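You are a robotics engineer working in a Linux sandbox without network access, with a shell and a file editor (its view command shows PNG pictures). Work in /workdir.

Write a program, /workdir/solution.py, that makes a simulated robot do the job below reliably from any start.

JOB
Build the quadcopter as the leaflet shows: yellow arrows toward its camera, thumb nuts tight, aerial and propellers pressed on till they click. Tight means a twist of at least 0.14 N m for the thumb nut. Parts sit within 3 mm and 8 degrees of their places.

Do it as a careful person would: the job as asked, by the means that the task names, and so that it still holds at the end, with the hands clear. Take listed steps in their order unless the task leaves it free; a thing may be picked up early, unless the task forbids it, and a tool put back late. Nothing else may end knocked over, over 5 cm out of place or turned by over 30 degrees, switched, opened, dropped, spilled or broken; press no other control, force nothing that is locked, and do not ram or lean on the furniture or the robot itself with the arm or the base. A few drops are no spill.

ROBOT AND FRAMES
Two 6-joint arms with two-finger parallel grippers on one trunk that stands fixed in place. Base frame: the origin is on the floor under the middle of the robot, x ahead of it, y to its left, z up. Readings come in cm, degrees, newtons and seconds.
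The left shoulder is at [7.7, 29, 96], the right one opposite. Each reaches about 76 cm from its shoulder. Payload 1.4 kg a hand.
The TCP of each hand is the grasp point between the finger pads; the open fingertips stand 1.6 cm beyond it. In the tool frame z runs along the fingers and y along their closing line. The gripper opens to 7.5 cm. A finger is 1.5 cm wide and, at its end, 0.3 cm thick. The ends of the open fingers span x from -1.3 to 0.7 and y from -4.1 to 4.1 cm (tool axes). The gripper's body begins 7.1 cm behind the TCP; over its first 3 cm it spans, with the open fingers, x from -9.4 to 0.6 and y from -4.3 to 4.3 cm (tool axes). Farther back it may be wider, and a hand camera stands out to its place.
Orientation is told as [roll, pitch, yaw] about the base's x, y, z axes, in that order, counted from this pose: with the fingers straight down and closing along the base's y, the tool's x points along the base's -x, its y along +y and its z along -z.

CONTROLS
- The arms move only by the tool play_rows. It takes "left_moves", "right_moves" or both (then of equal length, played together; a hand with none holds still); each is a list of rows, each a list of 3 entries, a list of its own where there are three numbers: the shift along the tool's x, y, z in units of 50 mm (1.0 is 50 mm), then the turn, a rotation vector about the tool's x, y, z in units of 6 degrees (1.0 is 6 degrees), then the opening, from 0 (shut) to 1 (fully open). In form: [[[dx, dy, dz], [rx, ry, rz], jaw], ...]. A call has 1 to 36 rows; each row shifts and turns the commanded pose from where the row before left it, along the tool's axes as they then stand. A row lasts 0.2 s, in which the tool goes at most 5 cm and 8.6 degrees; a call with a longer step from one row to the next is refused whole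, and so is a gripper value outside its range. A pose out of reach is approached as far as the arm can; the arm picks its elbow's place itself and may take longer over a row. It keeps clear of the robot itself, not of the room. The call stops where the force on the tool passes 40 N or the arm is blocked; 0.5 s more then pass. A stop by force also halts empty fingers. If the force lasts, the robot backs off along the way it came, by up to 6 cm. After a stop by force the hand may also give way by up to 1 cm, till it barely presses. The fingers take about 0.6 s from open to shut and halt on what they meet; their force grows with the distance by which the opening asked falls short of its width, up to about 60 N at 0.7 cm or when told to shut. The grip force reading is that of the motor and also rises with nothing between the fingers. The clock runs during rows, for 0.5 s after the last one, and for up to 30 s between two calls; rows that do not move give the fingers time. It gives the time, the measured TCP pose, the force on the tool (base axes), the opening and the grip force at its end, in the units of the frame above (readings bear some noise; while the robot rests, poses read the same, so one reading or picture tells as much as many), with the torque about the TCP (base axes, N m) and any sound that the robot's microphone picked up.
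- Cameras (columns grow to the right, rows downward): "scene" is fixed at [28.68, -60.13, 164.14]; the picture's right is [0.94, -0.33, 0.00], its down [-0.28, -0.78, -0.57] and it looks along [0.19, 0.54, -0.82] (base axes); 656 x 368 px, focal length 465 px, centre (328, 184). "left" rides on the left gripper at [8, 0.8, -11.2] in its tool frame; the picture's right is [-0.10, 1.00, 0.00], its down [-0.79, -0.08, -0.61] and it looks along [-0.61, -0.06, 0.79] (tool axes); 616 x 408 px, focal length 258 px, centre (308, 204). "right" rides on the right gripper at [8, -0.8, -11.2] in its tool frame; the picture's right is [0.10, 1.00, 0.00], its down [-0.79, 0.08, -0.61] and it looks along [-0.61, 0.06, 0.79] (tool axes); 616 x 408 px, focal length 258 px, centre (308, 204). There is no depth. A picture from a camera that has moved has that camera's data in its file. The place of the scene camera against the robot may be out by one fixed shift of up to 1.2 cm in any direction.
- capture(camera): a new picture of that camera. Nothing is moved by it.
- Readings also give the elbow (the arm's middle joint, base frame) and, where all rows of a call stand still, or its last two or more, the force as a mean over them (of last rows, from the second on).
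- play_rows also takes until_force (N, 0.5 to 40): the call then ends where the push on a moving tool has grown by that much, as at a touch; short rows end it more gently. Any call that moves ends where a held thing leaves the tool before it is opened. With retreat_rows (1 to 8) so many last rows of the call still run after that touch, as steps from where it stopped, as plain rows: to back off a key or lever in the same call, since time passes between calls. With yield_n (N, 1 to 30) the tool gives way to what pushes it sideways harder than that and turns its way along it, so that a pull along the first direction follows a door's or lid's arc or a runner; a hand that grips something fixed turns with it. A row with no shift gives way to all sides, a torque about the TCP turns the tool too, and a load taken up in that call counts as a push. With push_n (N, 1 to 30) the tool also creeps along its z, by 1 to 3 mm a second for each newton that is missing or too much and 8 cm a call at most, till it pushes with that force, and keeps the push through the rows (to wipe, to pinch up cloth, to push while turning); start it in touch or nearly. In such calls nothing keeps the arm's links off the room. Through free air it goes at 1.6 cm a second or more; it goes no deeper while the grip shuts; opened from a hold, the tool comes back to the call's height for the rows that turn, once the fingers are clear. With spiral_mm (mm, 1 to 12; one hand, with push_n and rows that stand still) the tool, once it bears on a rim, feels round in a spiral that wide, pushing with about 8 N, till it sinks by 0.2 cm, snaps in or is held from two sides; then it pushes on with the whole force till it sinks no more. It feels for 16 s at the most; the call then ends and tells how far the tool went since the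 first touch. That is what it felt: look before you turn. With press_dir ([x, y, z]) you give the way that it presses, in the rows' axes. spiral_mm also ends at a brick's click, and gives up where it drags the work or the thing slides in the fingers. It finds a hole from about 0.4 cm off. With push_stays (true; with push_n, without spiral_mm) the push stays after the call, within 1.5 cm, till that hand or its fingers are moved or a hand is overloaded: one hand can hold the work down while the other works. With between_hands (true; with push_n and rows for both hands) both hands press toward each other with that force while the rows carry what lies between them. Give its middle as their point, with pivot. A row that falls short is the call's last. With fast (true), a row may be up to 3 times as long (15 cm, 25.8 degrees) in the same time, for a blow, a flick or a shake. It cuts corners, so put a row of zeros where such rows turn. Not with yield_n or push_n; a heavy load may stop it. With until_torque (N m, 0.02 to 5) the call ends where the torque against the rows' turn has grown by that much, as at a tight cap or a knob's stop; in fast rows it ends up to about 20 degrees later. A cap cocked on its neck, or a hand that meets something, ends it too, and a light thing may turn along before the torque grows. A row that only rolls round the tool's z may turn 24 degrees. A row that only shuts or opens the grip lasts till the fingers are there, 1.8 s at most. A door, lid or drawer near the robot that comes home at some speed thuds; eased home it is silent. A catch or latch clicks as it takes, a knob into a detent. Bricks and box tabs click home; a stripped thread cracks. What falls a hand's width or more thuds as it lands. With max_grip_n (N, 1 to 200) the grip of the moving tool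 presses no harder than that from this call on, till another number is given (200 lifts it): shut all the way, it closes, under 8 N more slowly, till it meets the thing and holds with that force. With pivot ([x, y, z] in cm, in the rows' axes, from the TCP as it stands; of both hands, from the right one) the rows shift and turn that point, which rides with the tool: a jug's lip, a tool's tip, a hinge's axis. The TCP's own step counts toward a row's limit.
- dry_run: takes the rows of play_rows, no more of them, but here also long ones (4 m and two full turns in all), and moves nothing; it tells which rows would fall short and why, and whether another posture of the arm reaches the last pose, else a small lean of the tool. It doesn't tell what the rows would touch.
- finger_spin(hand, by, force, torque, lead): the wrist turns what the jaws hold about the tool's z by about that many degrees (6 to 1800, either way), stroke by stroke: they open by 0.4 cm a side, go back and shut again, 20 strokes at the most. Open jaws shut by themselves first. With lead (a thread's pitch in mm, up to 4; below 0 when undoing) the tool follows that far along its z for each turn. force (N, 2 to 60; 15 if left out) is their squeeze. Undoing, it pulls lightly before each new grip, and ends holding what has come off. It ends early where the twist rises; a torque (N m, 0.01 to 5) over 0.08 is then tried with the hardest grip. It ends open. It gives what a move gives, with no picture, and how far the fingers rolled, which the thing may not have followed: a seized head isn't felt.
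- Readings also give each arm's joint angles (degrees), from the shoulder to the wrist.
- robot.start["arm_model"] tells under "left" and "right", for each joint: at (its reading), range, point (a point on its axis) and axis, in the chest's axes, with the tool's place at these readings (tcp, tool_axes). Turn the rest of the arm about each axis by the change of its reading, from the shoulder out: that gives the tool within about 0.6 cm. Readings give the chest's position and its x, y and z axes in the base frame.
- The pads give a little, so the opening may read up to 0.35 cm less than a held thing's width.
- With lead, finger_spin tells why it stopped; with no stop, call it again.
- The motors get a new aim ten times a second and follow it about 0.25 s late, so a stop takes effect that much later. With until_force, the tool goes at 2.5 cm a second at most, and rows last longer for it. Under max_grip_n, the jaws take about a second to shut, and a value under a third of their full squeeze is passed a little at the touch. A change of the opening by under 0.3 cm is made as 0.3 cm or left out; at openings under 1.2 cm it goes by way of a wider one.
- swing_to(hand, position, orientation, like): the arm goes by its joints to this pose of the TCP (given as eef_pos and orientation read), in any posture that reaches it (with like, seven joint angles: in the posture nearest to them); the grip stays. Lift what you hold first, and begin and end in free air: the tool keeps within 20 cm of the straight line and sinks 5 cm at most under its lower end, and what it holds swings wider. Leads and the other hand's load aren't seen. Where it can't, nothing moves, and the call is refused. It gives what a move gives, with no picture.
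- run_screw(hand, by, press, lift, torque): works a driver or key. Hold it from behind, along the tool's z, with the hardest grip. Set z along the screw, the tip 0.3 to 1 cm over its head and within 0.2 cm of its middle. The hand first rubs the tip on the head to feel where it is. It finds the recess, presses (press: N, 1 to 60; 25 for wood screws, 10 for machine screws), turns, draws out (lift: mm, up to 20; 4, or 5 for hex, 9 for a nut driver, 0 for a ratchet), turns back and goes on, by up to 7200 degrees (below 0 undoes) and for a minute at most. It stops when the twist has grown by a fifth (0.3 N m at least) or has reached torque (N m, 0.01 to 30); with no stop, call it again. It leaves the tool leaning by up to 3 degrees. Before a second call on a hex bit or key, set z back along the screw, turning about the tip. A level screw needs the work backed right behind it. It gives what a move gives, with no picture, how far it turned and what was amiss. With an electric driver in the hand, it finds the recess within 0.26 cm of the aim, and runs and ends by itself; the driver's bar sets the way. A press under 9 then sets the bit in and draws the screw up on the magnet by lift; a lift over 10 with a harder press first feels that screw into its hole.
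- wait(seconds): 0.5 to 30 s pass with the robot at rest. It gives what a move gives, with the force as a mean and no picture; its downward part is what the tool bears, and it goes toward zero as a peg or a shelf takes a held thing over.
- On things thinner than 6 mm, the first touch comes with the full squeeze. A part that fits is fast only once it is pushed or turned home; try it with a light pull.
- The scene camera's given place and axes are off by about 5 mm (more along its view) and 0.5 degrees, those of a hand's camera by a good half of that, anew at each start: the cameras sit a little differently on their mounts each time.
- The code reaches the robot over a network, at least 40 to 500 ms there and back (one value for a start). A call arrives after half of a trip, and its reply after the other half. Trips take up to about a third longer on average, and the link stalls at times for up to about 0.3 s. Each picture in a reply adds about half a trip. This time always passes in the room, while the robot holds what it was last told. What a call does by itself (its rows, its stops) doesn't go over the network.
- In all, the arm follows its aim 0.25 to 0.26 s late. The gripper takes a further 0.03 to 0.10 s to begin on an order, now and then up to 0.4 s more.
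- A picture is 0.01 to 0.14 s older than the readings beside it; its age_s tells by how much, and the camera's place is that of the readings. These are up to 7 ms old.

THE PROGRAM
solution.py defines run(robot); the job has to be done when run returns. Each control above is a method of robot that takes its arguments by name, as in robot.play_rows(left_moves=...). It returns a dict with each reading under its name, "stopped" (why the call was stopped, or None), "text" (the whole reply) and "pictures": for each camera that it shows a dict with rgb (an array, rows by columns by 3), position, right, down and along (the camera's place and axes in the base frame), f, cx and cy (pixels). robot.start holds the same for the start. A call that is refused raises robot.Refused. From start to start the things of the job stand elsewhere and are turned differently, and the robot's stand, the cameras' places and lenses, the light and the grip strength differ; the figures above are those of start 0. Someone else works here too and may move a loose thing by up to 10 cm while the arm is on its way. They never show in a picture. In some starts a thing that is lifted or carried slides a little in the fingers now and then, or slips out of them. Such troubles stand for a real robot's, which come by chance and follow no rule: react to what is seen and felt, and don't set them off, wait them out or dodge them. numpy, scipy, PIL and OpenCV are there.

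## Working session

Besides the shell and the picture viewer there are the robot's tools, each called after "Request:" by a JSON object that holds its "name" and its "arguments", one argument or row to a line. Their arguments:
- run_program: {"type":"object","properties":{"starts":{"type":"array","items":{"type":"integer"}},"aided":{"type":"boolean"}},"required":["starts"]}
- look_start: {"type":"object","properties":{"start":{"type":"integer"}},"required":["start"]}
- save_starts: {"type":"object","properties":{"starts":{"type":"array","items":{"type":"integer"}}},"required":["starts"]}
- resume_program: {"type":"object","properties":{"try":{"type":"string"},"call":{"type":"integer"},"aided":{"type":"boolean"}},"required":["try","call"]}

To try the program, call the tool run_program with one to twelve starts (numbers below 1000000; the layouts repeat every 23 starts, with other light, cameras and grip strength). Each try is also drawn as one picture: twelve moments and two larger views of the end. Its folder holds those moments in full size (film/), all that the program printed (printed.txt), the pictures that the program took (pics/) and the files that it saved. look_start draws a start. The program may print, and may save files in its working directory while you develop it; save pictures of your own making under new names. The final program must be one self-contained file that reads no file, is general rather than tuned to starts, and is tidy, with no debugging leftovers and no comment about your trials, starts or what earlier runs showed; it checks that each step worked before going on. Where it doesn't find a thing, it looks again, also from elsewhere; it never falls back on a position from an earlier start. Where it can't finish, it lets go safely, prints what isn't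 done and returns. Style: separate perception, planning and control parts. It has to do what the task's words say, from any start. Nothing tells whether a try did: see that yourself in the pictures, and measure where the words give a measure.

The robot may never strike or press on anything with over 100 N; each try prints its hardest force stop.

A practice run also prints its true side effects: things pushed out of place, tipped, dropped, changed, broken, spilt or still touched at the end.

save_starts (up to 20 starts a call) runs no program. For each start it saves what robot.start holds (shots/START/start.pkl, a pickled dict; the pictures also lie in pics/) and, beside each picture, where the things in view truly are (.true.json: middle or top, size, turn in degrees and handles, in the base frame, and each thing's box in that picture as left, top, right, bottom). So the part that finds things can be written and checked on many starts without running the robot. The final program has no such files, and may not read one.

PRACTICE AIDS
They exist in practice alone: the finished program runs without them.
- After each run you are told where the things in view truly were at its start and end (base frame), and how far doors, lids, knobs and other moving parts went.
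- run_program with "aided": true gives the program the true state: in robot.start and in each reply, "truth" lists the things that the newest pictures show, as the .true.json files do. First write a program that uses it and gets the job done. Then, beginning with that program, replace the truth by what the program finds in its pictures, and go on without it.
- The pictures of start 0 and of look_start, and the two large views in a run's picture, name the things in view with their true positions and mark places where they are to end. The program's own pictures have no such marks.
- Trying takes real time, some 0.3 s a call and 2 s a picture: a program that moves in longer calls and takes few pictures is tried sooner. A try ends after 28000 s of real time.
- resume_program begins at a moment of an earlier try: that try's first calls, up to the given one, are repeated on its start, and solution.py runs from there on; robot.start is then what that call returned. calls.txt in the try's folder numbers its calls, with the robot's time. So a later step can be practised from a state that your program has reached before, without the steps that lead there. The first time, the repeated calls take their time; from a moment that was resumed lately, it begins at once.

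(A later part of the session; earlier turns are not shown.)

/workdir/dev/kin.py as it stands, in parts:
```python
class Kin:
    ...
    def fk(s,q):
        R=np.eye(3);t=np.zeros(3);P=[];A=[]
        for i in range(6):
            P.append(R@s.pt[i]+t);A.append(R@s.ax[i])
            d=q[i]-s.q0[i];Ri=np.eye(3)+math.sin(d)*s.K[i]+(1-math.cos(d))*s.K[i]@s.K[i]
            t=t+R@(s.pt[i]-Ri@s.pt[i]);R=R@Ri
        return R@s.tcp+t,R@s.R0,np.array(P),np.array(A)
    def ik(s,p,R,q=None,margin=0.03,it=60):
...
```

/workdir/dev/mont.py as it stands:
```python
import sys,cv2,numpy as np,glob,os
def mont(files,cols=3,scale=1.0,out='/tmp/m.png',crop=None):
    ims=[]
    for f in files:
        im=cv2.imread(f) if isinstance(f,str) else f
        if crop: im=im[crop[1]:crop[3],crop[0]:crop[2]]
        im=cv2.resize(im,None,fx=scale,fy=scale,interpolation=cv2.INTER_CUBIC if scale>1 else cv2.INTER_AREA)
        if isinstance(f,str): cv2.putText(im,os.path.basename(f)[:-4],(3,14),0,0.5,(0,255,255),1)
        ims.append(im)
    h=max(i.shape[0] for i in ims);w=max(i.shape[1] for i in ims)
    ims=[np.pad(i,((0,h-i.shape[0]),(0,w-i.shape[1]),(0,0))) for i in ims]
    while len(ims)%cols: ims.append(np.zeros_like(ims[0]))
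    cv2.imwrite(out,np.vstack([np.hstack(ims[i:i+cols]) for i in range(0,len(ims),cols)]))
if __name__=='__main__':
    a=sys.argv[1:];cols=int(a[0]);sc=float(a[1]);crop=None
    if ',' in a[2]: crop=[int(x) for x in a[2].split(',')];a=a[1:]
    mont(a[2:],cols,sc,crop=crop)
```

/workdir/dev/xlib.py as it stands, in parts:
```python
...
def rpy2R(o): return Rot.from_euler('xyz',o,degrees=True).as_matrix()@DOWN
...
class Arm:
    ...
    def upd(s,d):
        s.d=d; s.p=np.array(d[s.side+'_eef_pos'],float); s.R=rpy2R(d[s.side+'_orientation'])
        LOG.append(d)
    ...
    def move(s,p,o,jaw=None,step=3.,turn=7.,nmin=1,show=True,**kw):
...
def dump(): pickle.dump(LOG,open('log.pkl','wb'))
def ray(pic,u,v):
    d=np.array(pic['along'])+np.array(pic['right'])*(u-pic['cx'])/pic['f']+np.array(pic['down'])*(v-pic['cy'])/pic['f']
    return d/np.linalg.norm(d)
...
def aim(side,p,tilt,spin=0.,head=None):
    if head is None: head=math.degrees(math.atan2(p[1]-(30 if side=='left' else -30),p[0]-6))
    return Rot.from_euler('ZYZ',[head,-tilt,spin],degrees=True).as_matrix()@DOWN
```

View /tmp/m.png

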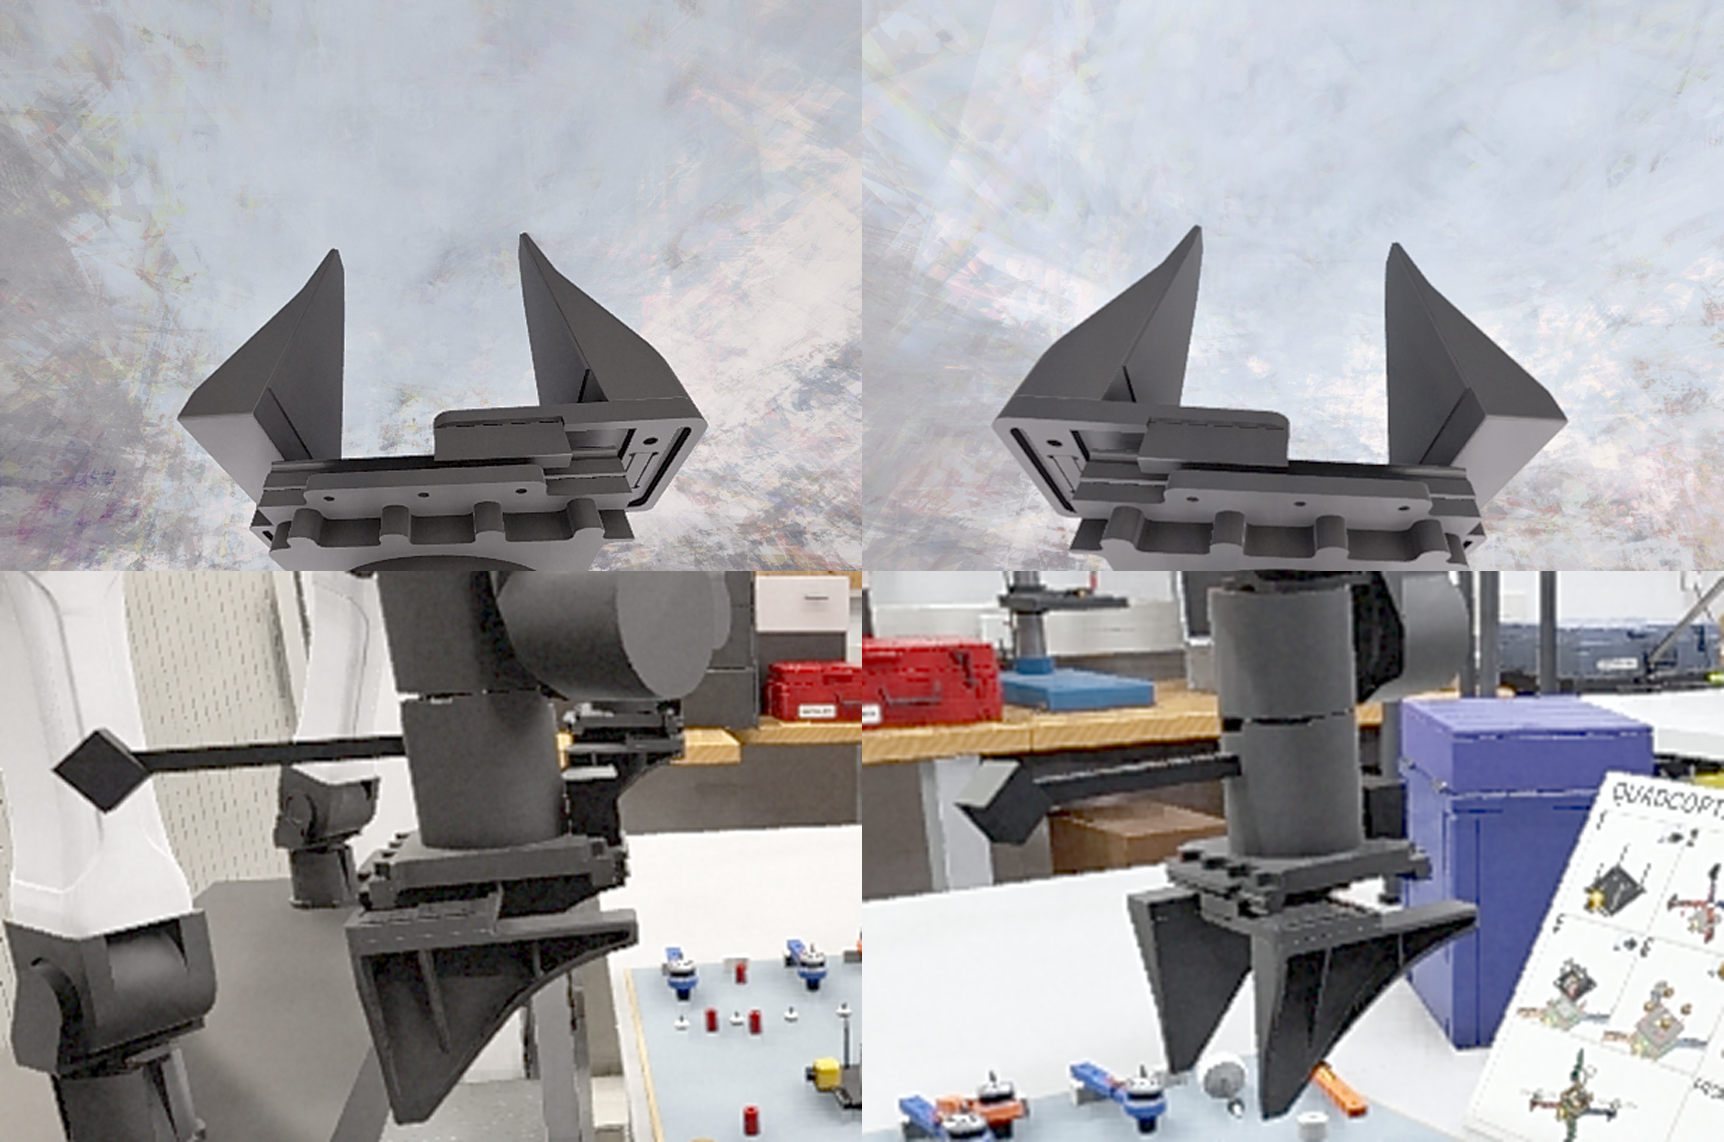

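```bash
cd /workdir; cat > dev/x1.py <<'EOF'
import time
def run(robot):
    out=[];T0=time.time()
    L=Arm(robot,'left');R=Arm(robot,'right');KL=Kin(robot.start,'left');KR=Kin(robot.start,'right')
    steps=[]
    def st(A,K,p,o,tag,**kw):
        t=time.time();d=A.move(p,o,show=False,**kw);steps.append(dict(tag=tag,p=np.array(p,float),R=A.cR,d={k:v for k,v in d.items() if k!='truth'},dt=time.time()-t));return d
    def cap(A,tag):
        t=time.time();c=A.cap();out.append(dict(side=A.side,tag=tag,d=A.d,both=(L.d,R.d),pic=c['pictures'][A.side],dt=time.time()-t))
    L.move([45,15,92],aim('left',[45,15,92],20),show=False)
    p0=np.array([56,3,87.]);o=aim('left',p0,32)
    st(L,KL,p0+[0,0,3],o,'a');st(L,KL,p0,o,'a');st(L,KL,p0,o,'hold');st(L,KL,p0,o,'hold',nmin=10)
    for ax in range(3):
        e=np.eye(3)[ax]*0.1
        for k in [1,2,3,4,5,6,5,4,3,2,1,0,-1,-2,-3,-2,-1,0]: st(L,KL,p0+k*e,o,f'ax{ax}')
    # gripper views: left hand still, right looks
    p=np.array([40,4,92.]);o=aim('left',p,0,head=0)
    R.move([38,-25,90],aim('right',[38,-25,90],0),show=False)
    L.move(p,o,show=False)
    for pr,tilt,head,spin in [([38,-10,83],30,85,0),([46,-12,86],35,100,0)]:
        o2=aim('right',pr,tilt,spin,head);print(KR.ik(np.array(pr,float),o2)[1])
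        R.move(pr,o2,show=False);cap(R,'grip');
    L.move(p,o,jaw=0,nmin=4,show=False);cap(R,'gripshut');cap(L,'shut')
    L.move(p,aim('left',p,0,head=-80),show=False);cap(R,'gripshut90')
    L.move(p,aim('left',p,0,head=-80),jaw=0.3,nmin=4,show=False);cap(R,'grip0.3');cap(L,'0.3')
    L.move(p,aim('left',p,0,head=60),jaw=0.6,show=False);cap(R,'grip0.6');cap(L,'0.6')
    L.move(p,aim('left',p,0,head=0),jaw=0,show=False)
    R.move([38,-25,90],aim('right',[38,-25,90],0),show=False)
    R.move([52,-9,87],aim('right',[52,-9,87],22),show=False);cap(R,'base')
    # push the base's near-left post sideways
    p=np.array([51.5,7.5,80.]);o=aim('left',p,22)
    L.move(p+[0,0,7],o,show=False);L.move(p,o);cap(L,'pre');cap(R,'pre')
    d=L.move(p+[3.5,-5,0],o,step=0.5,until_force=15);print(d['text']);cap(L,'post');cap(R,'post')
    L.cp=L.p.copy();L.move(L.p+[-1,1,7],o);cap(R,'after')
    pickle.dump((robot.start,out,steps),open('x.pkl','wb'));print(time.time()-T0);print(' '*3000)
EOF
cat dev/xlib.py dev/kin.py dev/x1.py > solution.py
```

```text
(no output)
```

Request:
{"name": "run_program", "arguments": {
  "starts": [0]
}}

```text
start 0: the program ran to its end; ended at 97 s after 89 calls; force stops 0; side effects: none; picture: runs/006_start0/film.png
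truly, at the start (base frame, cm): motor arm middle [48.0, 33.5, 77.0], turned -91.0 degrees; motor arm middle [62.0, 37.3, 77.7], turned -90.0 degrees; motor arm middle [39.0, 37.4, 77.0], turned -64.0 degrees; motor arm middle [54.9, 39.8, 77.7], turned -78.0 degrees; power board middle [68.4, 5.5, 75.8], turned 100.0 degrees; spacer middle [36.3, 25.7, 76.1], turned 101.0 degrees; spacer middle [41.9, 6.9, 76.1], turned 84.0 degrees; spacer middle [43.7, 16.2, 76.1], turned 64.0 degrees; spacer middle [45.4, -0.4, 76.1], turned -176.0 degrees; controller deck middle [61.5, -9.7, 76.4], turned 146.0 degrees; thumb nut middle [37.4, 5.8, 75.6], turned 120.0 degrees; thumb nut middle [50.1, -5.2, 75.6], turned 96.0 degrees; thumb nut middle [51.5, -9.6, 75.6], turned -127.0 degrees; thumb nut middle [43.9, -35.8, 75.6], turned 36.0 degrees; satellite aerial middle [57.2, 23.5, 76.2], turned 139.0 degrees; propeller middle [37.7, -27.3, 75.8], turned -61.0 degrees
truly, at the end (base frame, cm): motor arm middle [48.0, 33.5, 77.0], turned -91.0 degrees; motor arm middle [62.0, 37.3, 77.7], turned -90.0 degrees; motor arm middle [39.0, 37.4, 77.0], turned -64.0 degrees; motor arm middle [54.9, 39.8, 77.7], turned -78.0 degrees; power board middle [68.4, 5.5, 75.8], turned 100.0 degrees; spacer middle [41.9, 6.9, 76.1], turned 84.0 degrees; spacer middle [43.7, 16.2, 76.1], turned 64.0 degrees; spacer middle [45.4, -0.4, 76.1], turned -176.0 degrees; controller deck middle [61.5, -9.7, 76.4], turned 146.0 degrees; thumb nut middle [37.4, 5.8, 75.6], turned 120.0 degrees; thumb nut middle [50.1, -5.2, 75.6], turned 96.0 degrees; thumb nut middle [51.5, -9.6, 75.6], turned -127.0 degrees; thumb nut middle [43.9, -35.8, 75.6], turned 36.0 degrees; satellite aerial middle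 [57.2, 23.5, 76.2], turned 139.0 degrees; propeller middle [37.7, -27.3, 75.8], turned -61.0 degrees; propeller middle [50.1, -28.6, 75.8], turned 79.0 degrees
```

```bash
cd /workdir; grep -v "^right_\|chest" runs/006_start0/printed.txt | cut -c1-250; cat > /tmp/t.py <<'EOF'
exec(open('dev/xlib.py').read());exec(open('dev/kin.py').read())
np.set_printoptions(linewidth=200,suppress=True,precision=2)
st,out,steps=pickle.load(open('runs/006_start0/x.pkl','rb'));K=Kin(st,'left')
print('cap dt',np.mean([o['dt'] for o in out]),'steps dt',np.mean([s['dt'] for s in steps[5:]]),[round(s['dt'],2) for s in steps[:5]],np.diff([s['d']['clock'] for s in steps[:6]]))
p0=steps[1]['p']
for s in steps:
    d=s['d'];q=np.radians(np.array(d['left_joint angles'])[K.IDX]);qc,_=K.ik(s['p'],s['R'],q)
    print(s['tag'],*(10*(s['p']-p0)).round().astype(int),'|',*(10*(d['left_eef_pos']-p0)).round(1),'|',*np.degrees(qc-q).round(1),'|',*d['left_ft_force'])
EOF
python3 /tmp/t.py; python3 dev/mont.py 4 0.75 $(ls runs/006_start0/pics/*.png | tail -n +4)
```

```text
0.0014858596494404213
0.004457138347287751
left t 91.1 cmd [51.5  7.5 80. ] [  0.  -22.  -26.3] err [ 0.07 -0.11  0.1 ] [ 0.1 -0.   0.4] F [1.4, -0.9, 2.5] w 0.0 None []
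left t 95.0 cmd [55.   2.5 80. ] [  0.  -22.  -26.3] err [0.14 0.02 0.3 ] [-0.4 -0.4  0. ] F [-10.8, 7.1, 0.7] w 0.0 None []
clock: 95.0
left_eef_pos: [55.14, 2.52, 80.3]
left_orientation: [-0.2, -22.5, -26.2]
left_ft_force: [-10.8, 7.1, 0.7]
left_moment: [-0.08, -0.07, -0.04]
left_width: 0.0
left_gripper_force: 44.6
left_joint angles: [29.3, 65.9, 0.0, 43.8, 47.9, 91.0, 2.9]
left_elbow: [28.79, 17.21, 106.8]
left joints allow a turn about the tool's z of: [0.0, -110.0]
left t 96.8 cmd [54.14  3.52 87.3 ] [  0.  -22.  -26.3] err [-0.06 -0.13 -0.72] [-0.1  0.2  0.1] F [-0.9, 1.6, -2.1] w 0.0 None []
108.09323477745056
                                                                                                                                                                                                                                                          
cap dt 1.2162059466044108 steps dt 0.93403626387974 [1.49, 0.79, 0.69, 3.29, 0.92] [0.9 0.9 2.7 0.9 0.9]
a 0 0 30 | 3.2 -1.4 32.1 | 0.1 -0.1 0.4 0.5 0.0 -0.1 | -8.0 4.9 -1.5
a 0 0 0 | 1.2 -0.2 1.2 | 0.1 -0.2 0.8 -0.4 0.0 -0.1 | 4.8 -2.6 1.1
hold 0 0 0 | 1.4 0.4 0.8 | 0.1 -0.3 0.8 -0.4 0.0 0.0 | 0.5 -0.3 -0.6
hold 0 0 0 | 1.4 0.3 0.8 | 0.1 -0.3 0.8 -0.4 0.0 0.0 | -0.2 -0.3 0.9
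ax0 1 0 0 | 1.4 0.3 0.8 | 0.0 -0.1 0.3 -0.2 -0.0 -0.0 | -0.5 0.3 -0.4
ax0 2 0 0 | 2.8 0.4 2.7 | 0.1 0.2 0.1 -0.1 -0.1 0.0 | -2.7 1.4 0.5
ax0 3 0 0 | 2.8 0.5 2.8 | 0.0 0.5 -0.4 0.1 -0.1 -0.0 | -2.3 2.1 -0.3
ax0 4 0 0 | 3.2 1.4 2.6 | 0.1 0.7 -0.9 0.3 -0.1 -0.1 | -1.1 -0.2 1.5
ax0 5 0 0 | 4.2 0.0 1.5 | -0.1 0.7 -1.0 0.7 -0.1 -0.1 | -2.9 2.0 0.0
ax0 6 0 0 | 6.1 0.0 2.5 | -0.0 0.6 -0.7 0.6 -0.1 -0.1 | -4.1 2.6 -0.6
ax0 5 0 0 | 5.8 -0.4 1.4 | 0.0 0.0 0.1 0.0 -0.1 -0.0 | 1.1 -0.5 -0.1
ax0 4 0 0 | 5.7 -0.6 1.4 | -0.0 -0.2 0.6 -0.2 -0.1 0.0 | 0.9 -1.0 0.5
ax0 3 0 0 | 2.8 0.4 -3.1 | 0.0 -0.5 0.4 -0.2 -0.1 0.1 | 3.1 -2.1 0.5
ax0 2 0 0 | 1.8 0.2 -3.1 | -0.0 -0.6 0.6 -0.5 -0.1 0.0 | 3.5 -1.7 0.5
ax0 1 0 0 | 1.7 0.2 -3.2 | 0.0 -0.9 1.1 -0.7 -0.0 0.1 | 1.3 -0.5 -0.4
ax0 0 0 0 | 0.7 -0.2 -3.7 | -0.0 -0.9 1.1 -0.6 0.0 0.1 | 4.6 -2.4 0.1
ax0 -1 0 0 | -1.3 0.8 -3.6 | 0.0 -0.6 0.5 -0.5 0.0 0.1 | 2.7 -1.2 0.2
ax0 -2 0 0 | -2.0 1.3 -3.4 | 0.1 -0.5 0.4 -0.4 0.1 0.2 | 3.2 -2.6 0.1
ax0 -3 0 0 | -3.4 0.5 -3.2 | 0.1 -0.5 0.5 -0.4 0.1 0.1 | 2.7 -1.9 -0.6
ax0 -2 0 0 | -3.1 1.0 -3.5 | 0.1 -0.4 -0.0 -0.2 0.1 0.1 | -1.6 1.1 0.0
ax0 -1 0 0 | -1.4 0.1 -0.5 | 0.0 -0.0 -0.0 -0.1 0.0 0.0 | -5.3 3.7 -0.5
ax0 0 0 0 | -0.4 -0.2 1.0 | -0.0 0.2 -0.2 0.0 0.0 0.0 | -2.5 1.1 -1.4
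ax1 0 1 0 | 0.7 0.2 1.4 | -0.0 0.0 0.4 -0.1 -0.0 -0.1 | -1.3 0.5 -0.3
ax1 0 2 0 | 0.8 1.4 0.9 | 0.0 -0.1 0.5 -0.2 -0.1 -0.1 | 1.7 -1.0 0.7
ax1 0 3 0 | 0.4 2.7 -0.4 | 0.0 -0.3 0.5 -0.3 -0.1 -0.0 | 3.4 -1.8 0.6
ax1 0 4 0 | 0.2 2.6 -1.1 | -0.1 -0.5 0.6 -0.4 -0.1 -0.1 | 1.2 -0.8 0.8
ax1 0 5 0 | -1.1 4.5 -3.6 | -0.1 -0.4 0.1 -0.1 -0.2 -0.2 | 1.9 -1.6 -0.4
ax1 0 6 0 | -1.3 6.4 -3.1 | -0.1 -0.2 -0.1 -0.2 -0.1 -0.2 | 3.5 -2.5 -0.4
ax1 0 5 0 | -1.5 6.1 -3.3 | 0.0 -0.2 -0.4 -0.0 -0.2 -0.1 | 1.2 -1.8 -0.2
ax1 0 4 0 | -1.6 3.3 -0.6 | -0.1 0.1 -0.2 -0.0 -0.1 -0.0 | -3.4 0.9 -3.2
ax1 0 3 0 | -0.1 3.4 0.6 | 0.0 0.1 -0.1 0.1 -0.1 0.1 | -9.3 5.4 -0.9
ax1 0 2 0 | 0.1 3.0 1.7 | 0.1 0.3 -0.3 0.1 -0.0 0.1 | -1.7 1.1 -1.2
ax1 0 1 0 | 1.3 1.6 3.0 | 0.1 0.2 0.2 0.0 0.1 0.1 | -2.5 0.8 -0.7
ax1 0 0 0 | 1.6 0.6 2.7 | 0.2 0.0 0.3 -0.1 0.1 0.1 | -2.6 0.7 -0.4
ax1 0 -1 0 | 1.5 0.3 3.0 | 0.2 0.3 0.1 -0.0 0.2 0.2 | -3.1 0.2 0.3
ax1 0 -2 0 | 1.2 -2.0 2.7 | 0.1 0.1 0.2 -0.0 0.1 0.2 | 0.9 0.4 0.5
ax1 0 -3 0 | 0.9 -2.2 2.5 | 0.2 0.3 -0.1 0.1 0.2 0.1 | 2.1 -0.6 1.2
ax1 0 -2 0 | 0.9 -2.1 2.2 | 0.1 0.1 0.2 -0.0 0.1 0.2 | 0.8 -0.8 0.9
ax1 0 -1 0 | -0.9 -0.2 -2.4 | 0.1 -0.1 -0.4 0.2 0.2 0.1 | -5.7 4.2 -1.2
ax1 0 0 0 | -0.8 -0.2 -2.2 | -0.0 -0.2 -0.2 0.0 0.1 0.0 | -1.3 -0.5 -0.9
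ax2 0 0 1 | -0.5 -0.4 -1.4 | -0.0 -0.2 -0.2 0.1 0.1 0.0 | -0.9 0.3 -0.5
ax2 0 0 2 | -0.5 -0.4 -1.2 | -0.0 -0.2 -0.2 0.3 0.1 0.0 | 0.8 0.6 0.0
ax2 0 0 3 | -0.9 0.1 -1.0 | -0.0 -0.3 -0.4 0.3 0.1 0.0 | 0.1 0.4 -0.8
ax2 0 0 4 | -0.7 -0.1 0.6 | -0.0 -0.3 -0.3 0.3 0.1 0.0 | -1.7 1.9 -0.7
ax2 0 0 5 | -0.6 -0.1 1.0 | -0.0 -0.2 -0.3 0.4 0.1 0.0 | 2.5 -1.3 -0.3
ax2 0 0 6 | -0.9 0.0 0.8 | -0.0 -0.2 -0.5 0.6 0.1 0.0 | 0.6 -0.2 0.2
ax2 0 0 5 | -0.9 0.0 0.9 | -0.0 -0.2 -0.3 0.4 0.1 0.0 | 1.7 -0.5 -0.7
ax2 0 0 4 | -0.6 -0.1 1.0 | -0.0 -0.2 -0.2 0.2 0.1 0.0 | -0.7 0.6 -0.7
ax2 0 0 3 | -0.6 0.0 1.0 | -0.0 -0.1 -0.0 -0.0 0.1 0.0 | -1.5 1.1 0.2
ax2 0 0 2 | -0.5 -0.1 1.0 | -0.0 -0.1 0.1 -0.2 0.1 0.0 | 0.4 0.3 -0.4
ax2 0 0 1 | -0.2 -0.2 1.0 | -0.0 -0.2 0.3 -0.3 0.1 0.0 | 1.1 -0.5 0.2
ax2 0 0 0 | -0.9 -0.3 0.0 | -0.0 -0.1 0.3 -0.3 0.1 0.0 | 1.2 -0.9 0.6
ax2 0 0 -1 | 0.1 -0.4 0.1 | -0.0 -0.1 0.5 -0.3 0.1 0.0 | 1.1 -0.8 -0.3
ax2 0 0 -2 | 0.1 -0.4 0.1 | -0.0 -0.1 0.6 -0.5 0.1 0.0 | 0.1 -0.9 1.0
ax2 0 0 -3 | 0.1 -0.7 -0.8 | -0.0 -0.0 0.6 -0.5 0.0 0.0 | 0.9 -0.7 0.2
ax2 0 0 -2 | 0.1 -0.7 -0.8 | -0.0 -0.1 0.4 -0.3 0.0 0.0 | 1.7 -0.2 0.4
ax2 0 0 -1 | 0.0 -0.7 -0.7 | -0.0 -0.1 0.2 -0.1 0.0 0.0 | -0.2 -0.3 -0.5
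ax2 0 0 0 | -0.7 -0.6 -1.2 | -0.0 -0.1 -0.1 0.1 0.0 0.0 | 7.7 -3.7 1.2
```

View /tmp/m.png

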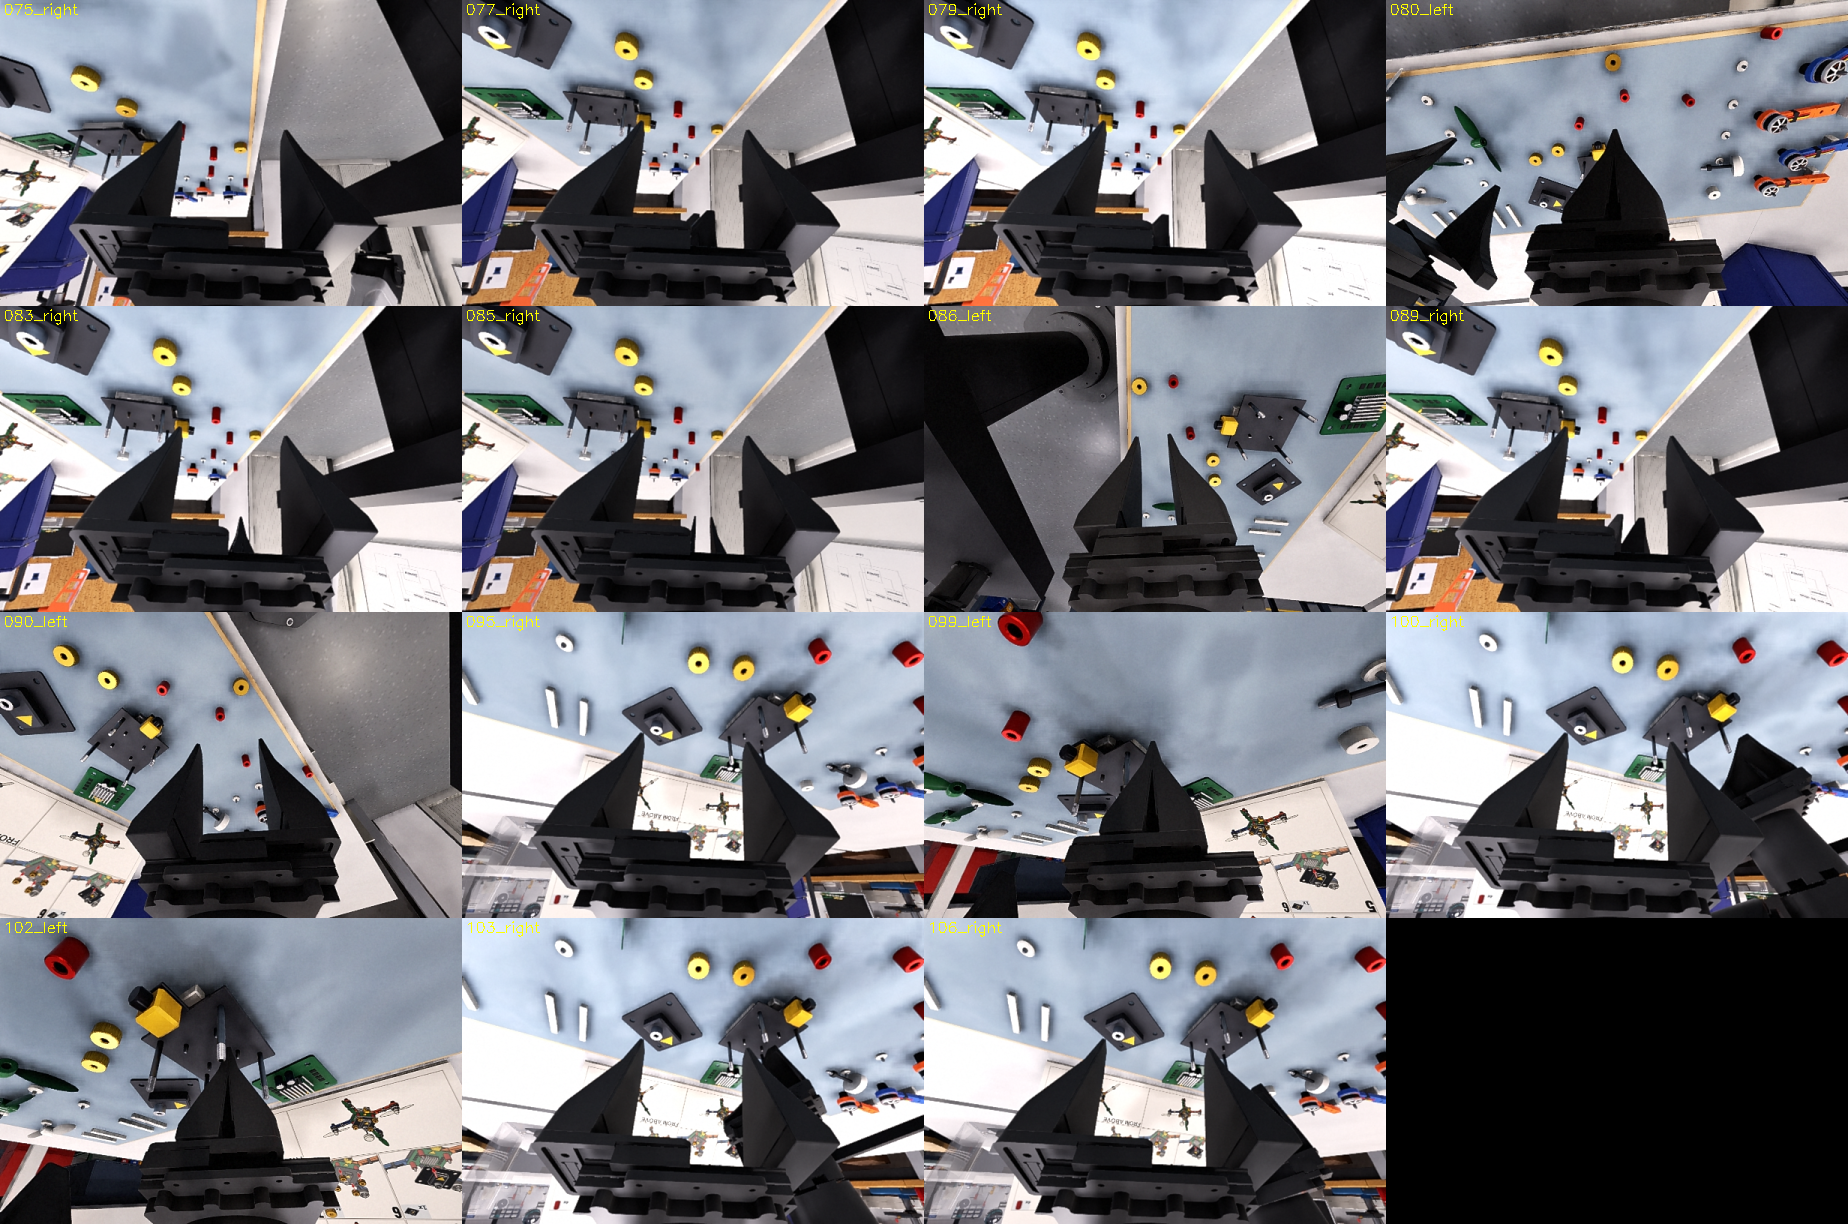

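```bash
cd /workdir
cat > dev/x1.py <<'EOF'
import time
def run(robot):
    out=[];T0=time.time()
    L=Arm(robot,'left');R=Arm(robot,'right');KL=Kin(robot.start,'left');KR=Kin(robot.start,'right')
    steps=[]
    def st(A,p,o,tag,**kw):
        d=A.move(p,o,show=False,**kw);steps.append(dict(tag=tag,p=np.array(p,float),R=A.cR,d={k:v for k,v in d.items() if k!='truth'}));return d
    def path(A,poses,tag,**kw):
        rows=[]
        for p,o in poses:
            rows+=A.rows(np.array(p,float),o,A.jaw);A.cp=np.array(p,float);A.cR=o
        d=robot.play_rows(**{A.side+'_moves':rows},**kw);A.upd(d);steps.append(dict(tag=tag,p=A.cp,R=A.cR,d=d))
    def cap(A,tag):
        c=A.cap();out.append(dict(side=A.side,tag=tag,d=A.d,both=(L.d,R.d),pic=c['pictures'][A.side]))
    def look(A,K,cam,target,u=0,v=-110):
        best=None
        for roll in range(-180,180,10):
            cam=np.array(cam,float);a=np.array(target)-cam;a/=np.linalg.norm(a)
            pic=robot.start['pictures'][A.side];R0=rpy2R(robot.start[A.side+'_orientation']);off=R0.T@(pic['position']-robot.start[A.side+'_eef_pos'])
            t=R0.T@ray(pic,308+u,204+v)
            Rt=Rot.from_rotvec(a*roll,degrees=True).as_matrix()@Rot.align_vectors([a],[t])[0].as_matrix()
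            p=cam-Rt@off;q,e=K.ik(p,Rt,margin=0.1,it=25)
            if e<0.05 and p[2]>84 and (best is None or abs(q[5])+abs(q[4]-1.57)<best[0]): best=(abs(q[5])+abs(q[4]-1.57),p,Rt)
        if best is None: print('nolook',cam);return False
        A.move(best[1],best[2],show=False);return True
    key=round(robot.start['left_eef_pos'][1],1)
    if key in(12.4,42.9):
        L.move([45,15,92],aim('left',[45,15,92],20),show=False)
        p0=np.array([56,3,88.]);o=aim('left',p0,34);st(L,p0,o,'a');q0,_=KL.ik(p0,o)
        for j in ((0,1,2) if key==12.4 else (3,4,5,1)):
            for k in list(range(1,9))+list(range(7,-9,-1))+list(range(-7,1)):
                q=q0.copy();q[j]+=np.radians(k*0.15);p,Rq,_,_=KL.fk(q);st(L,p,Rq,f'j{j}')
    if key==13.2 or key==13.3:
        L.move([45,15,92],aim('left',[45,15,92],20),show=False);rng=np.random.default_rng(0)
        for n in range(10):
            p0=np.array([56,3,88.])+rng.uniform(-2,2,3);o=aim('left',p0,34);st(L,p0,o,'a');q0,_=KL.ik(p0,o)
            amp=np.radians([.5,1,1,1.2,.6,.6])
            path(L,[KL.fk(q0+amp*k)[:2] for k in(1,-.85,.7,-.55,.4,-.3,.2,0)],'dith')
            for k in range(2):
                path(L,[(p0+[0,0,1.5],o),(p0+[0,0,1.5],o)]+[(p0+[0,0,1.5-.3*i],o) for i in range(1,6)],'desc')
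    if key==13.0:
        p=np.array([40,6,90.]);R.move([36,-25,92],aim('right',[36,-25,92],0),show=False)
        for head,jaw in ((0,1),(0,0),(-45,0.3),(-90,0.3),(-90,1),(60,0.6)):
            L.move(p,aim('left',p,0,head=head),jaw=jaw,nmin=4,show=False);cap(L,f'self{jaw}')
            if look(R,KR,[38,-22,91],p+[0,0,3],0,-70): cap(R,f'g{head}_{jaw}')
            if jaw in(0.3,) and look(R,KR,[30,-20,100],p+[0,0,3],0,-70): cap(R,f'g{head}_{jaw}')
    if key==10.8 or key==10.9:
        p=np.array([55,13,79.]);o=aim('left',p,30)
        L.move(p+[-5,0,12],o,show=False);L.move(p,o,jaw=0,show=False);cap(L,'free')
        for z in np.arange(77.4,73.9,-.25): st(L,[55,13,z],o,'press')
        cap(L,'pressed')
        for z in (75,76,77,79): st(L,[55,13,z],o,'up')
        d=st(L,[55,13,76.8],o,'x')
        d=st(L,[55,13,76.8],o,'pushn',nmin=10,push_n=15);print(d['text']);cap(L,'pushn')
        L.cp=L.p.copy();L.cR=L.R.copy();st(L,L.p+[0,0,3],L.R,'up')
    if key==46.4:
        p=np.array([55,10,80.5]);o=aim('left',p,32)
        L.move([45,25,92],o,show=False);L.move(p+[0,0,8],o,jaw=0,show=False);cap(L,'pre');cap_=robot.capture(camera='scene')
        p=np.array([48.5,6,79.5]);o=aim('left',p,20);L.move(p+[0,0,8],o,show=False);L.move(p,o);cap(L,'pre')
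        d=L.move(p+[2,-8,0],o,step=0.5,until_force=20);print(d['text']);cap(L,'post');robot.capture(camera='scene')
        L.cp=L.p.copy();L.move(L.p+[-1,2,7],o);cap(L,'after')
    pickle.dump((robot.start,out,steps),open('x.pkl','wb'));print(time.time()-T0);print(' '*3000)
EOF
cat dev/xlib.py dev/kin.py dev/x1.py > solution.py
```

```text
(no output)
```

Request:
{"name": "run_program", "arguments": {
  "starts": [0,1,2,3,4,5]
}}

```text
start 0: the program ran to its end; ended at 90 s after 98 calls; force stops 0; side effects: none; picture: runs/007_start0/film.png
truly, at the start (base frame, cm): motor arm middle [48.0, 33.5, 77.0], turned -91.0 degrees; motor arm middle [62.0, 37.3, 77.7], turned -90.0 degrees; motor arm middle [39.0, 37.4, 77.0], turned -64.0 degrees; motor arm middle [54.9, 39.8, 77.7], turned -78.0 degrees; power board middle [68.4, 5.5, 75.8], turned 100.0 degrees; spacer middle [36.3, 25.7, 76.1], turned 101.0 degrees; spacer middle [41.9, 6.9, 76.1], turned 84.0 degrees; spacer middle [43.7, 16.2, 76.1], turned 64.0 degrees; spacer middle [45.4, -0.4, 76.1], turned -176.0 degrees; controller deck middle [61.5, -9.7, 76.4], turned 146.0 degrees; thumb nut middle [37.4, 5.8, 75.6], turned 120.0 degrees; thumb nut middle [50.1, -5.2, 75.6], turned 96.0 degrees; thumb nut middle [51.5, -9.6, 75.6], turned -127.0 degrees; thumb nut middle [43.9, -35.8, 75.6], turned 36.0 degrees; satellite aerial middle [57.2, 23.5, 76.2], turned 139.0 degrees; propeller middle [37.7, -27.3, 75.8], turned -61.0 degrees
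truly, at the end (base frame, cm): motor arm middle [48.0, 33.5, 77.0], turned -91.0 degrees; motor arm middle [62.0, 37.3, 77.7], turned -90.0 degrees; motor arm middle [39.0, 37.4, 77.0], turned -64.0 degrees; motor arm middle [54.9, 39.8, 77.7], turned -78.0 degrees; power board middle [68.4, 5.5, 75.8], turned 100.0 degrees; spacer middle [36.3, 25.7, 76.1], turned 101.0 degrees; spacer middle [41.9, 6.9, 76.1], turned 84.0 degrees; spacer middle [43.7, 16.2, 76.1], turned 64.0 degrees; spacer middle [45.4, -0.4, 76.1], turned -176.0 degrees; controller deck middle [61.5, -9.7, 76.4], turned 146.0 degrees; thumb nut middle [37.4, 5.8, 75.6], turned 120.0 degrees; thumb nut middle [50.1, -5.2, 75.6], turned 96.0 degrees; thumb nut middle [51.5, -9.6, 75.6], turned -127.0 degrees; thumb nut middle [43.9, -35.8, 75.6], turned 36.0 degrees; satellite aerial middle [57.2, 23.5, 76.2], turned 139.0 degrees; propeller middle [37.7, -27.3, 75.8], turned -61.0 degrees

start 1: the program ran to its end; ended at 91 s after 41 calls; force stops 0; side effects: none; picture: runs/007_start1/film.png
truly, at the start (base frame, cm): motor arm middle [52.6, 21.0, 77.0], turned -3.0 degrees; motor arm middle [61.4, 10.3, 77.0], turned -147.0 degrees; motor arm middle [41.7, 35.0, 77.7], turned -97.0 degrees; motor arm middle [55.0, 32.3, 77.7], turned -90.0 degrees; power board middle [68.8, -10.4, 75.8], turned 34.0 degrees; spacer middle [47.4, 5.7, 76.1], turned -92.0 degrees; spacer middle [39.6, 23.7, 76.1], turned 89.0 degrees; spacer middle [46.1, -8.8, 76.1], turned 40.0 degrees; spacer middle [42.1, 8.9, 76.1], turned -160.0 degrees; controller deck middle [74.7, -37.7, 76.4], turned 48.0 degrees; thumb nut middle [40.6, -2.8, 75.6], turned -81.0 degrees; thumb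 nut middle [45.8, -14.7, 75.6], turned -83.0 degrees; thumb nut middle [45.4, -2.6, 75.6], turned 160.0 degrees; thumb nut middle [43.2, -21.1, 75.6], turned 19.0 degrees; satellite aerial middle [71.7, 33.2, 76.2], turned 9.0 degrees; propeller middle [39.5, -39.0, 76.6], turned -90.0 degrees
truly, at the end (base frame, cm): motor arm middle [52.6, 21.0, 77.0], turned -3.0 degrees; motor arm middle [61.4, 10.3, 77.0], turned -147.0 degrees; motor arm middle [41.7, 35.0, 77.7], turned -97.0 degrees; motor arm middle [55.0, 32.3, 77.7], turned -90.0 degrees; power board middle [68.8, -10.4, 75.8], turned 34.0 degrees; spacer middle [47.4, 5.7, 76.1], turned -92.0 degrees; spacer middle [39.6, 23.7, 76.1], turned 89.0 degrees; spacer middle [46.1, -8.8, 76.1], turned 40.0 degrees; spacer middle [42.1, 8.9, 76.1], turned -160.0 degrees; controller deck middle [74.7, -37.7, 76.4], turned 48.0 degrees; thumb nut middle [40.6, -2.8, 75.6], turned -81.0 degrees; thumb nut middle [45.8, -14.7, 75.6], turned -83.0 degrees; thumb nut middle [45.4, -2.6, 75.6], turned 160.0 degrees; thumb nut middle [43.2, -21.1, 75.6], turned 19.0 degrees; satellite aerial middle [71.7, 33.2, 76.2], turned 9.0 degrees; propeller middle [39.5, -39.0, 76.6], turned -90.0 degrees

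start 2: the program ran to its end; ended at 36 s after 29 calls; force stops 0; side effects: none; picture: runs/007_start2/film.png
truly, at the start (base frame, cm): motor arm middle [49.8, 37.6, 77.7], turned -96.0 degrees; motor arm middle [65.3, 15.4, 77.0], turned -117.0 degrees; motor arm middle [41.0, 32.3, 77.7], turned -90.0 degrees; motor arm middle [56.3, 33.6, 77.7], turned -96.0 degrees; power board middle [66.4, -20.3, 76.3], turned 9.0 degrees; spacer middle [50.5, 22.8, 76.1], turned 156.0 degrees; spacer middle [56.6, 10.3, 76.1], turned -9.0 degrees; spacer middle [57.5, 15.7, 76.1], turned 38.0 degrees; spacer middle [44.4, 21.8, 76.1], turned -81.0 degrees; controller deck middle [66.0, -39.0, 77.2], turned -90.0 degrees; thumb nut middle [44.5, -9.6, 75.6], turned 167.0 degrees; thumb nut middle [35.8, -27.4, 75.6], turned 77.0 degrees; thumb nut middle [46.6, -14.6, 75.6], turned -165.0 degrees; thumb nut middle [43.8, -5.7, 75.6], turned -48.0 degrees; satellite aerial middle [68.5, -1.5, 76.2], turned -12.0 degrees; propeller middle [45.0, -41.2, 75.8], turned -109.0 degrees
truly, at the end (base frame, cm): motor arm middle [49.8, 37.6, 77.7], turned -96.0 degrees; motor arm middle [65.3, 15.4, 77.0], turned -117.0 degrees; motor arm middle [41.0, 32.3, 77.7], turned -90.0 degrees; motor arm middle [56.3, 33.6, 77.7], turned -96.0 degrees; power board middle [66.4, -20.3, 76.3], turned 9.0 degrees; spacer middle [50.5, 22.8, 76.1], turned 156.0 degrees; spacer middle [56.6, 10.3, 76.1], turned -9.0 degrees; spacer middle [44.4, 21.8, 76.1], turned -81.0 degrees; controller deck middle [66.0, -39.0, 77.2], turned -90.0 degrees; thumb nut middle [44.5, -9.6, 75.6], turned 167.0 degrees; thumb nut middle [46.6, -14.6, 75.6], turned -165.0 degrees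; thumb nut middle [43.8, -5.7, 75.6], turned -48.0 degrees; satellite aerial middle [68.5, -1.5, 76.2], turned -12.0 degrees; propeller middle [45.0, -41.2, 75.8], turned -109.0 degrees; propeller middle [50.5, -39.0, 76.6], turned -90.0 degrees; propeller middle [51.8, -19.8, 75.8], turned 170.0 degrees

start 3: the program ran to its end; ended at 143 s after 130 calls; force stops 0; side effects: none; picture: runs/007_start3/film.png
truly, at the start (base frame, cm): motor arm middle [48.0, 27.3, 77.7], turned -90.0 degrees; motor arm middle [70.1, 6.5, 77.0], turned -60.0 degrees; motor arm middle [38.3, 30.9, 77.7], turned -104.0 degrees; motor arm middle [55.0, 27.3, 77.7], turned -90.0 degrees; power board middle [66.0, -31.5, 76.6], turned -90.0 degrees; spacer middle [36.4, 13.6, 76.1], turned -150.0 degrees; spacer middle [47.2, 2.7, 76.1], turned 82.0 degrees; spacer middle [42.9, -12.9, 76.1], turned 142.0 degrees; spacer middle [43.8, 16.2, 76.1], turned -76.0 degrees; controller deck middle [61.9, -19.2, 76.4], turned 156.0 degrees; thumb nut middle [38.0, -15.2, 75.6], turned -30.0 degrees; thumb nut middle [47.7, -16.0, 75.6], turned 44.0 degrees; thumb nut middle [44.3, -6.6, 75.6], turned -101.0 degrees; thumb nut middle [42.1, -26.6, 75.6], turned -54.0 degrees; satellite aerial middle [66.0, 18.3, 76.2], turned 160.0 degrees; propeller middle [37.6, -42.9, 75.8], turned -72.0 degrees
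truly, at the end (base frame, cm): motor arm middle [48.0, 27.3, 77.7], turned -90.0 degrees; motor arm middle [70.1, 6.5, 77.0], turned -60.0 degrees; motor arm middle [38.3, 30.9, 77.7], turned -104.0 degrees; motor arm middle [55.0, 27.3, 77.7], turned -90.0 degrees; power board middle [66.0, -31.5, 76.6], turned -90.0 degrees; spacer middle [36.4, 13.6, 76.1], turned -150.0 degrees; spacer middle [47.2, 2.7, 76.1], turned 82.0 degrees; spacer middle [42.9, -12.9, 76.1], turned 142.0 degrees; spacer middle [43.8, 16.2, 76.1], turned -76.0 degrees; controller deck middle [61.9, -19.2, 76.4], turned 156.0 degrees; thumb nut middle [38.0, -15.2, 75.6], turned -30.0 degrees; thumb nut middle [47.7, -16.0, 75.6], turned 44.0 degrees; thumb nut middle [44.3, -6.6, 75.6], turned -101.0 degrees; thumb nut middle [42.1, -26.6, 75.6], turned -54.0 degrees; satellite aerial middle [66.0, 18.3, 76.2], turned 160.0 degrees; propeller middle [37.6, -42.9, 75.8], turned -72.0 degrees

start 4: the program ran to its end; ended at 26 s after 26 calls; force stops 0; side effects: quad board is still touched; picture: runs/007_start4/film.png
truly, at the start (base frame, cm): motor arm middle [68.4, 31.0, 76.9], turned -173.0 degrees; motor arm middle [60.7, 5.5, 77.0], turned -109.0 degrees; motor arm middle [41.0, 27.3, 77.7], turned -90.0 degrees; motor arm middle [55.0, 27.3, 77.7], turned -90.0 degrees; power board middle [68.9, -23.6, 75.8], turned 80.0 degrees; spacer middle [43.0, -12.7, 76.1], turned -69.0 degrees; spacer middle [47.8, 26.8, 76.1], turned 40.0 degrees; spacer middle [42.8, 12.0, 76.1], turned -107.0 degrees; spacer middle [46.9, 10.4, 76.1], turned 68.0 degrees; controller deck middle [68.3, -36.7, 77.2], turned -58.0 degrees; thumb nut middle [38.7, -16.2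, 75.6], turned 73.0 degrees; thumb nut middle [54.6, -34.3, 75.6], turned -98.0 degrees; thumb nut middle [43.8, -25.8, 75.6], turned -174.0 degrees; thumb nut middle [36.1, -22.3, 75.6], turned 0.0 degrees; satellite aerial middle [69.0, 18.0, 76.2], turned 177.0 degrees; propeller middle [36.4, -43.0, 75.8], turned 89.0 degrees
truly, at the end (base frame, cm): motor arm middle [68.4, 31.0, 76.9], turned -173.0 degrees; motor arm middle [60.7, 5.5, 77.0], turned -109.0 degrees; motor arm middle [41.0, 27.3, 77.7], turned -90.0 degrees; motor arm middle [55.0, 27.3, 77.7], turned -90.0 degrees; power board middle [68.9, -23.6, 75.8], turned 80.0 degrees; spacer middle [43.0, -12.7, 76.1], turned -69.0 degrees; spacer middle [47.8, 26.8, 76.1], turned 40.0 degrees; spacer middle [42.8, 12.0, 76.1], turned -107.0 degrees; spacer middle [46.9, 10.4, 76.1], turned 68.0 degrees; controller deck middle [68.3, -36.7, 77.2], turned -58.0 degrees; thumb nut middle [38.7, -16.2, 75.6], turned 73.0 degrees; thumb nut middle [54.6, -34.3, 75.6], turned -98.0 degrees; thumb nut middle [43.8, -25.8, 75.6], turned -174.0 degrees; thumb nut middle [36.1, -22.3, 75.6], turned 0.0 degrees; satellite aerial middle [69.0, 18.0, 76.2], turned 177.0 degrees; propeller middle [36.4, -43.0, 75.8], turned 89.0 degrees

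start 5: the program ran to its end; ended at 16 s after 12 calls; force stops 0; side effects: none; picture: runs/007_start5/film.png
truly, at the start (base frame, cm): motor arm middle [48.0, 37.3, 77.7], turned -90.0 degrees; motor arm middle [66.6, 26.6, 77.0], turned -34.0 degrees; motor arm middle [40.4, 27.6, 77.0], turned -85.0 degrees; motor arm middle [57.8, 41.2, 77.7], turned -68.0 degrees; power board middle [68.6, -7.1, 75.8], turned 69.0 degrees; spacer middle [54.9, 26.5, 76.1], turned 2.0 degrees; spacer middle [37.3, 5.8, 76.1], turned -88.0 degrees; spacer middle [58.0, -6.8, 76.1], turned 142.0 degrees; spacer middle [47.4, 12.0, 76.1], turned 108.0 degrees; controller deck middle [66.0, -34.0, 77.2], turned -90.0 degrees; thumb nut middle [44.0, -8.2, 75.6], turned -169.0 degrees; thumb nut middle [39.5, -21.5, 76.2], turned -148.0 degrees; thumb nut middle [35.8, -10.6, 75.6], turned -44.0 degrees; thumb nut middle [39.2, -2.3, 75.6], turned -68.0 degrees; satellite aerial middle [71.5, 39.3, 76.2], turned 103.0 degrees; propeller middle [39.5, -34.0, 76.6], turned -90.0 degrees
truly, at the end (base frame, cm): motor arm middle [48.0, 37.3, 77.7], turned -90.0 degrees; motor arm middle [66.6, 26.6, 77.0], turned -34.0 degrees; motor arm middle [40.4, 27.6, 77.0], turned -85.0 degrees; motor arm middle [57.8, 41.2, 77.7], turned -68.0 degrees; power board middle [68.6, -7.1, 75.8], turned 69.0 degrees; spacer middle [54.9, 26.5, 76.1], turned 2.0 degrees; spacer middle [37.3, 5.8, 76.1], turned -88.0 degrees; spacer middle [58.0, -6.8, 76.1], turned 142.0 degrees; spacer middle [47.4, 12.0, 76.1], turned 108.0 degrees; controller deck middle [66.0, -34.0, 77.2], turned -90.0 degrees; thumb nut middle [44.0, -8.2, 75.6], turned -169.0 degrees;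 thumb nut middle [39.5, -21.5, 76.2], turned -148.0 degrees; thumb nut middle [35.8, -10.6, 75.6], turned -44.0 degrees; thumb nut middle [39.2, -2.3, 75.6], turned -68.0 degrees; satellite aerial middle [71.5, 39.3, 76.2], turned 103.0 degrees; propeller middle [39.5, -34.0, 76.6], turned -90.0 degrees
```

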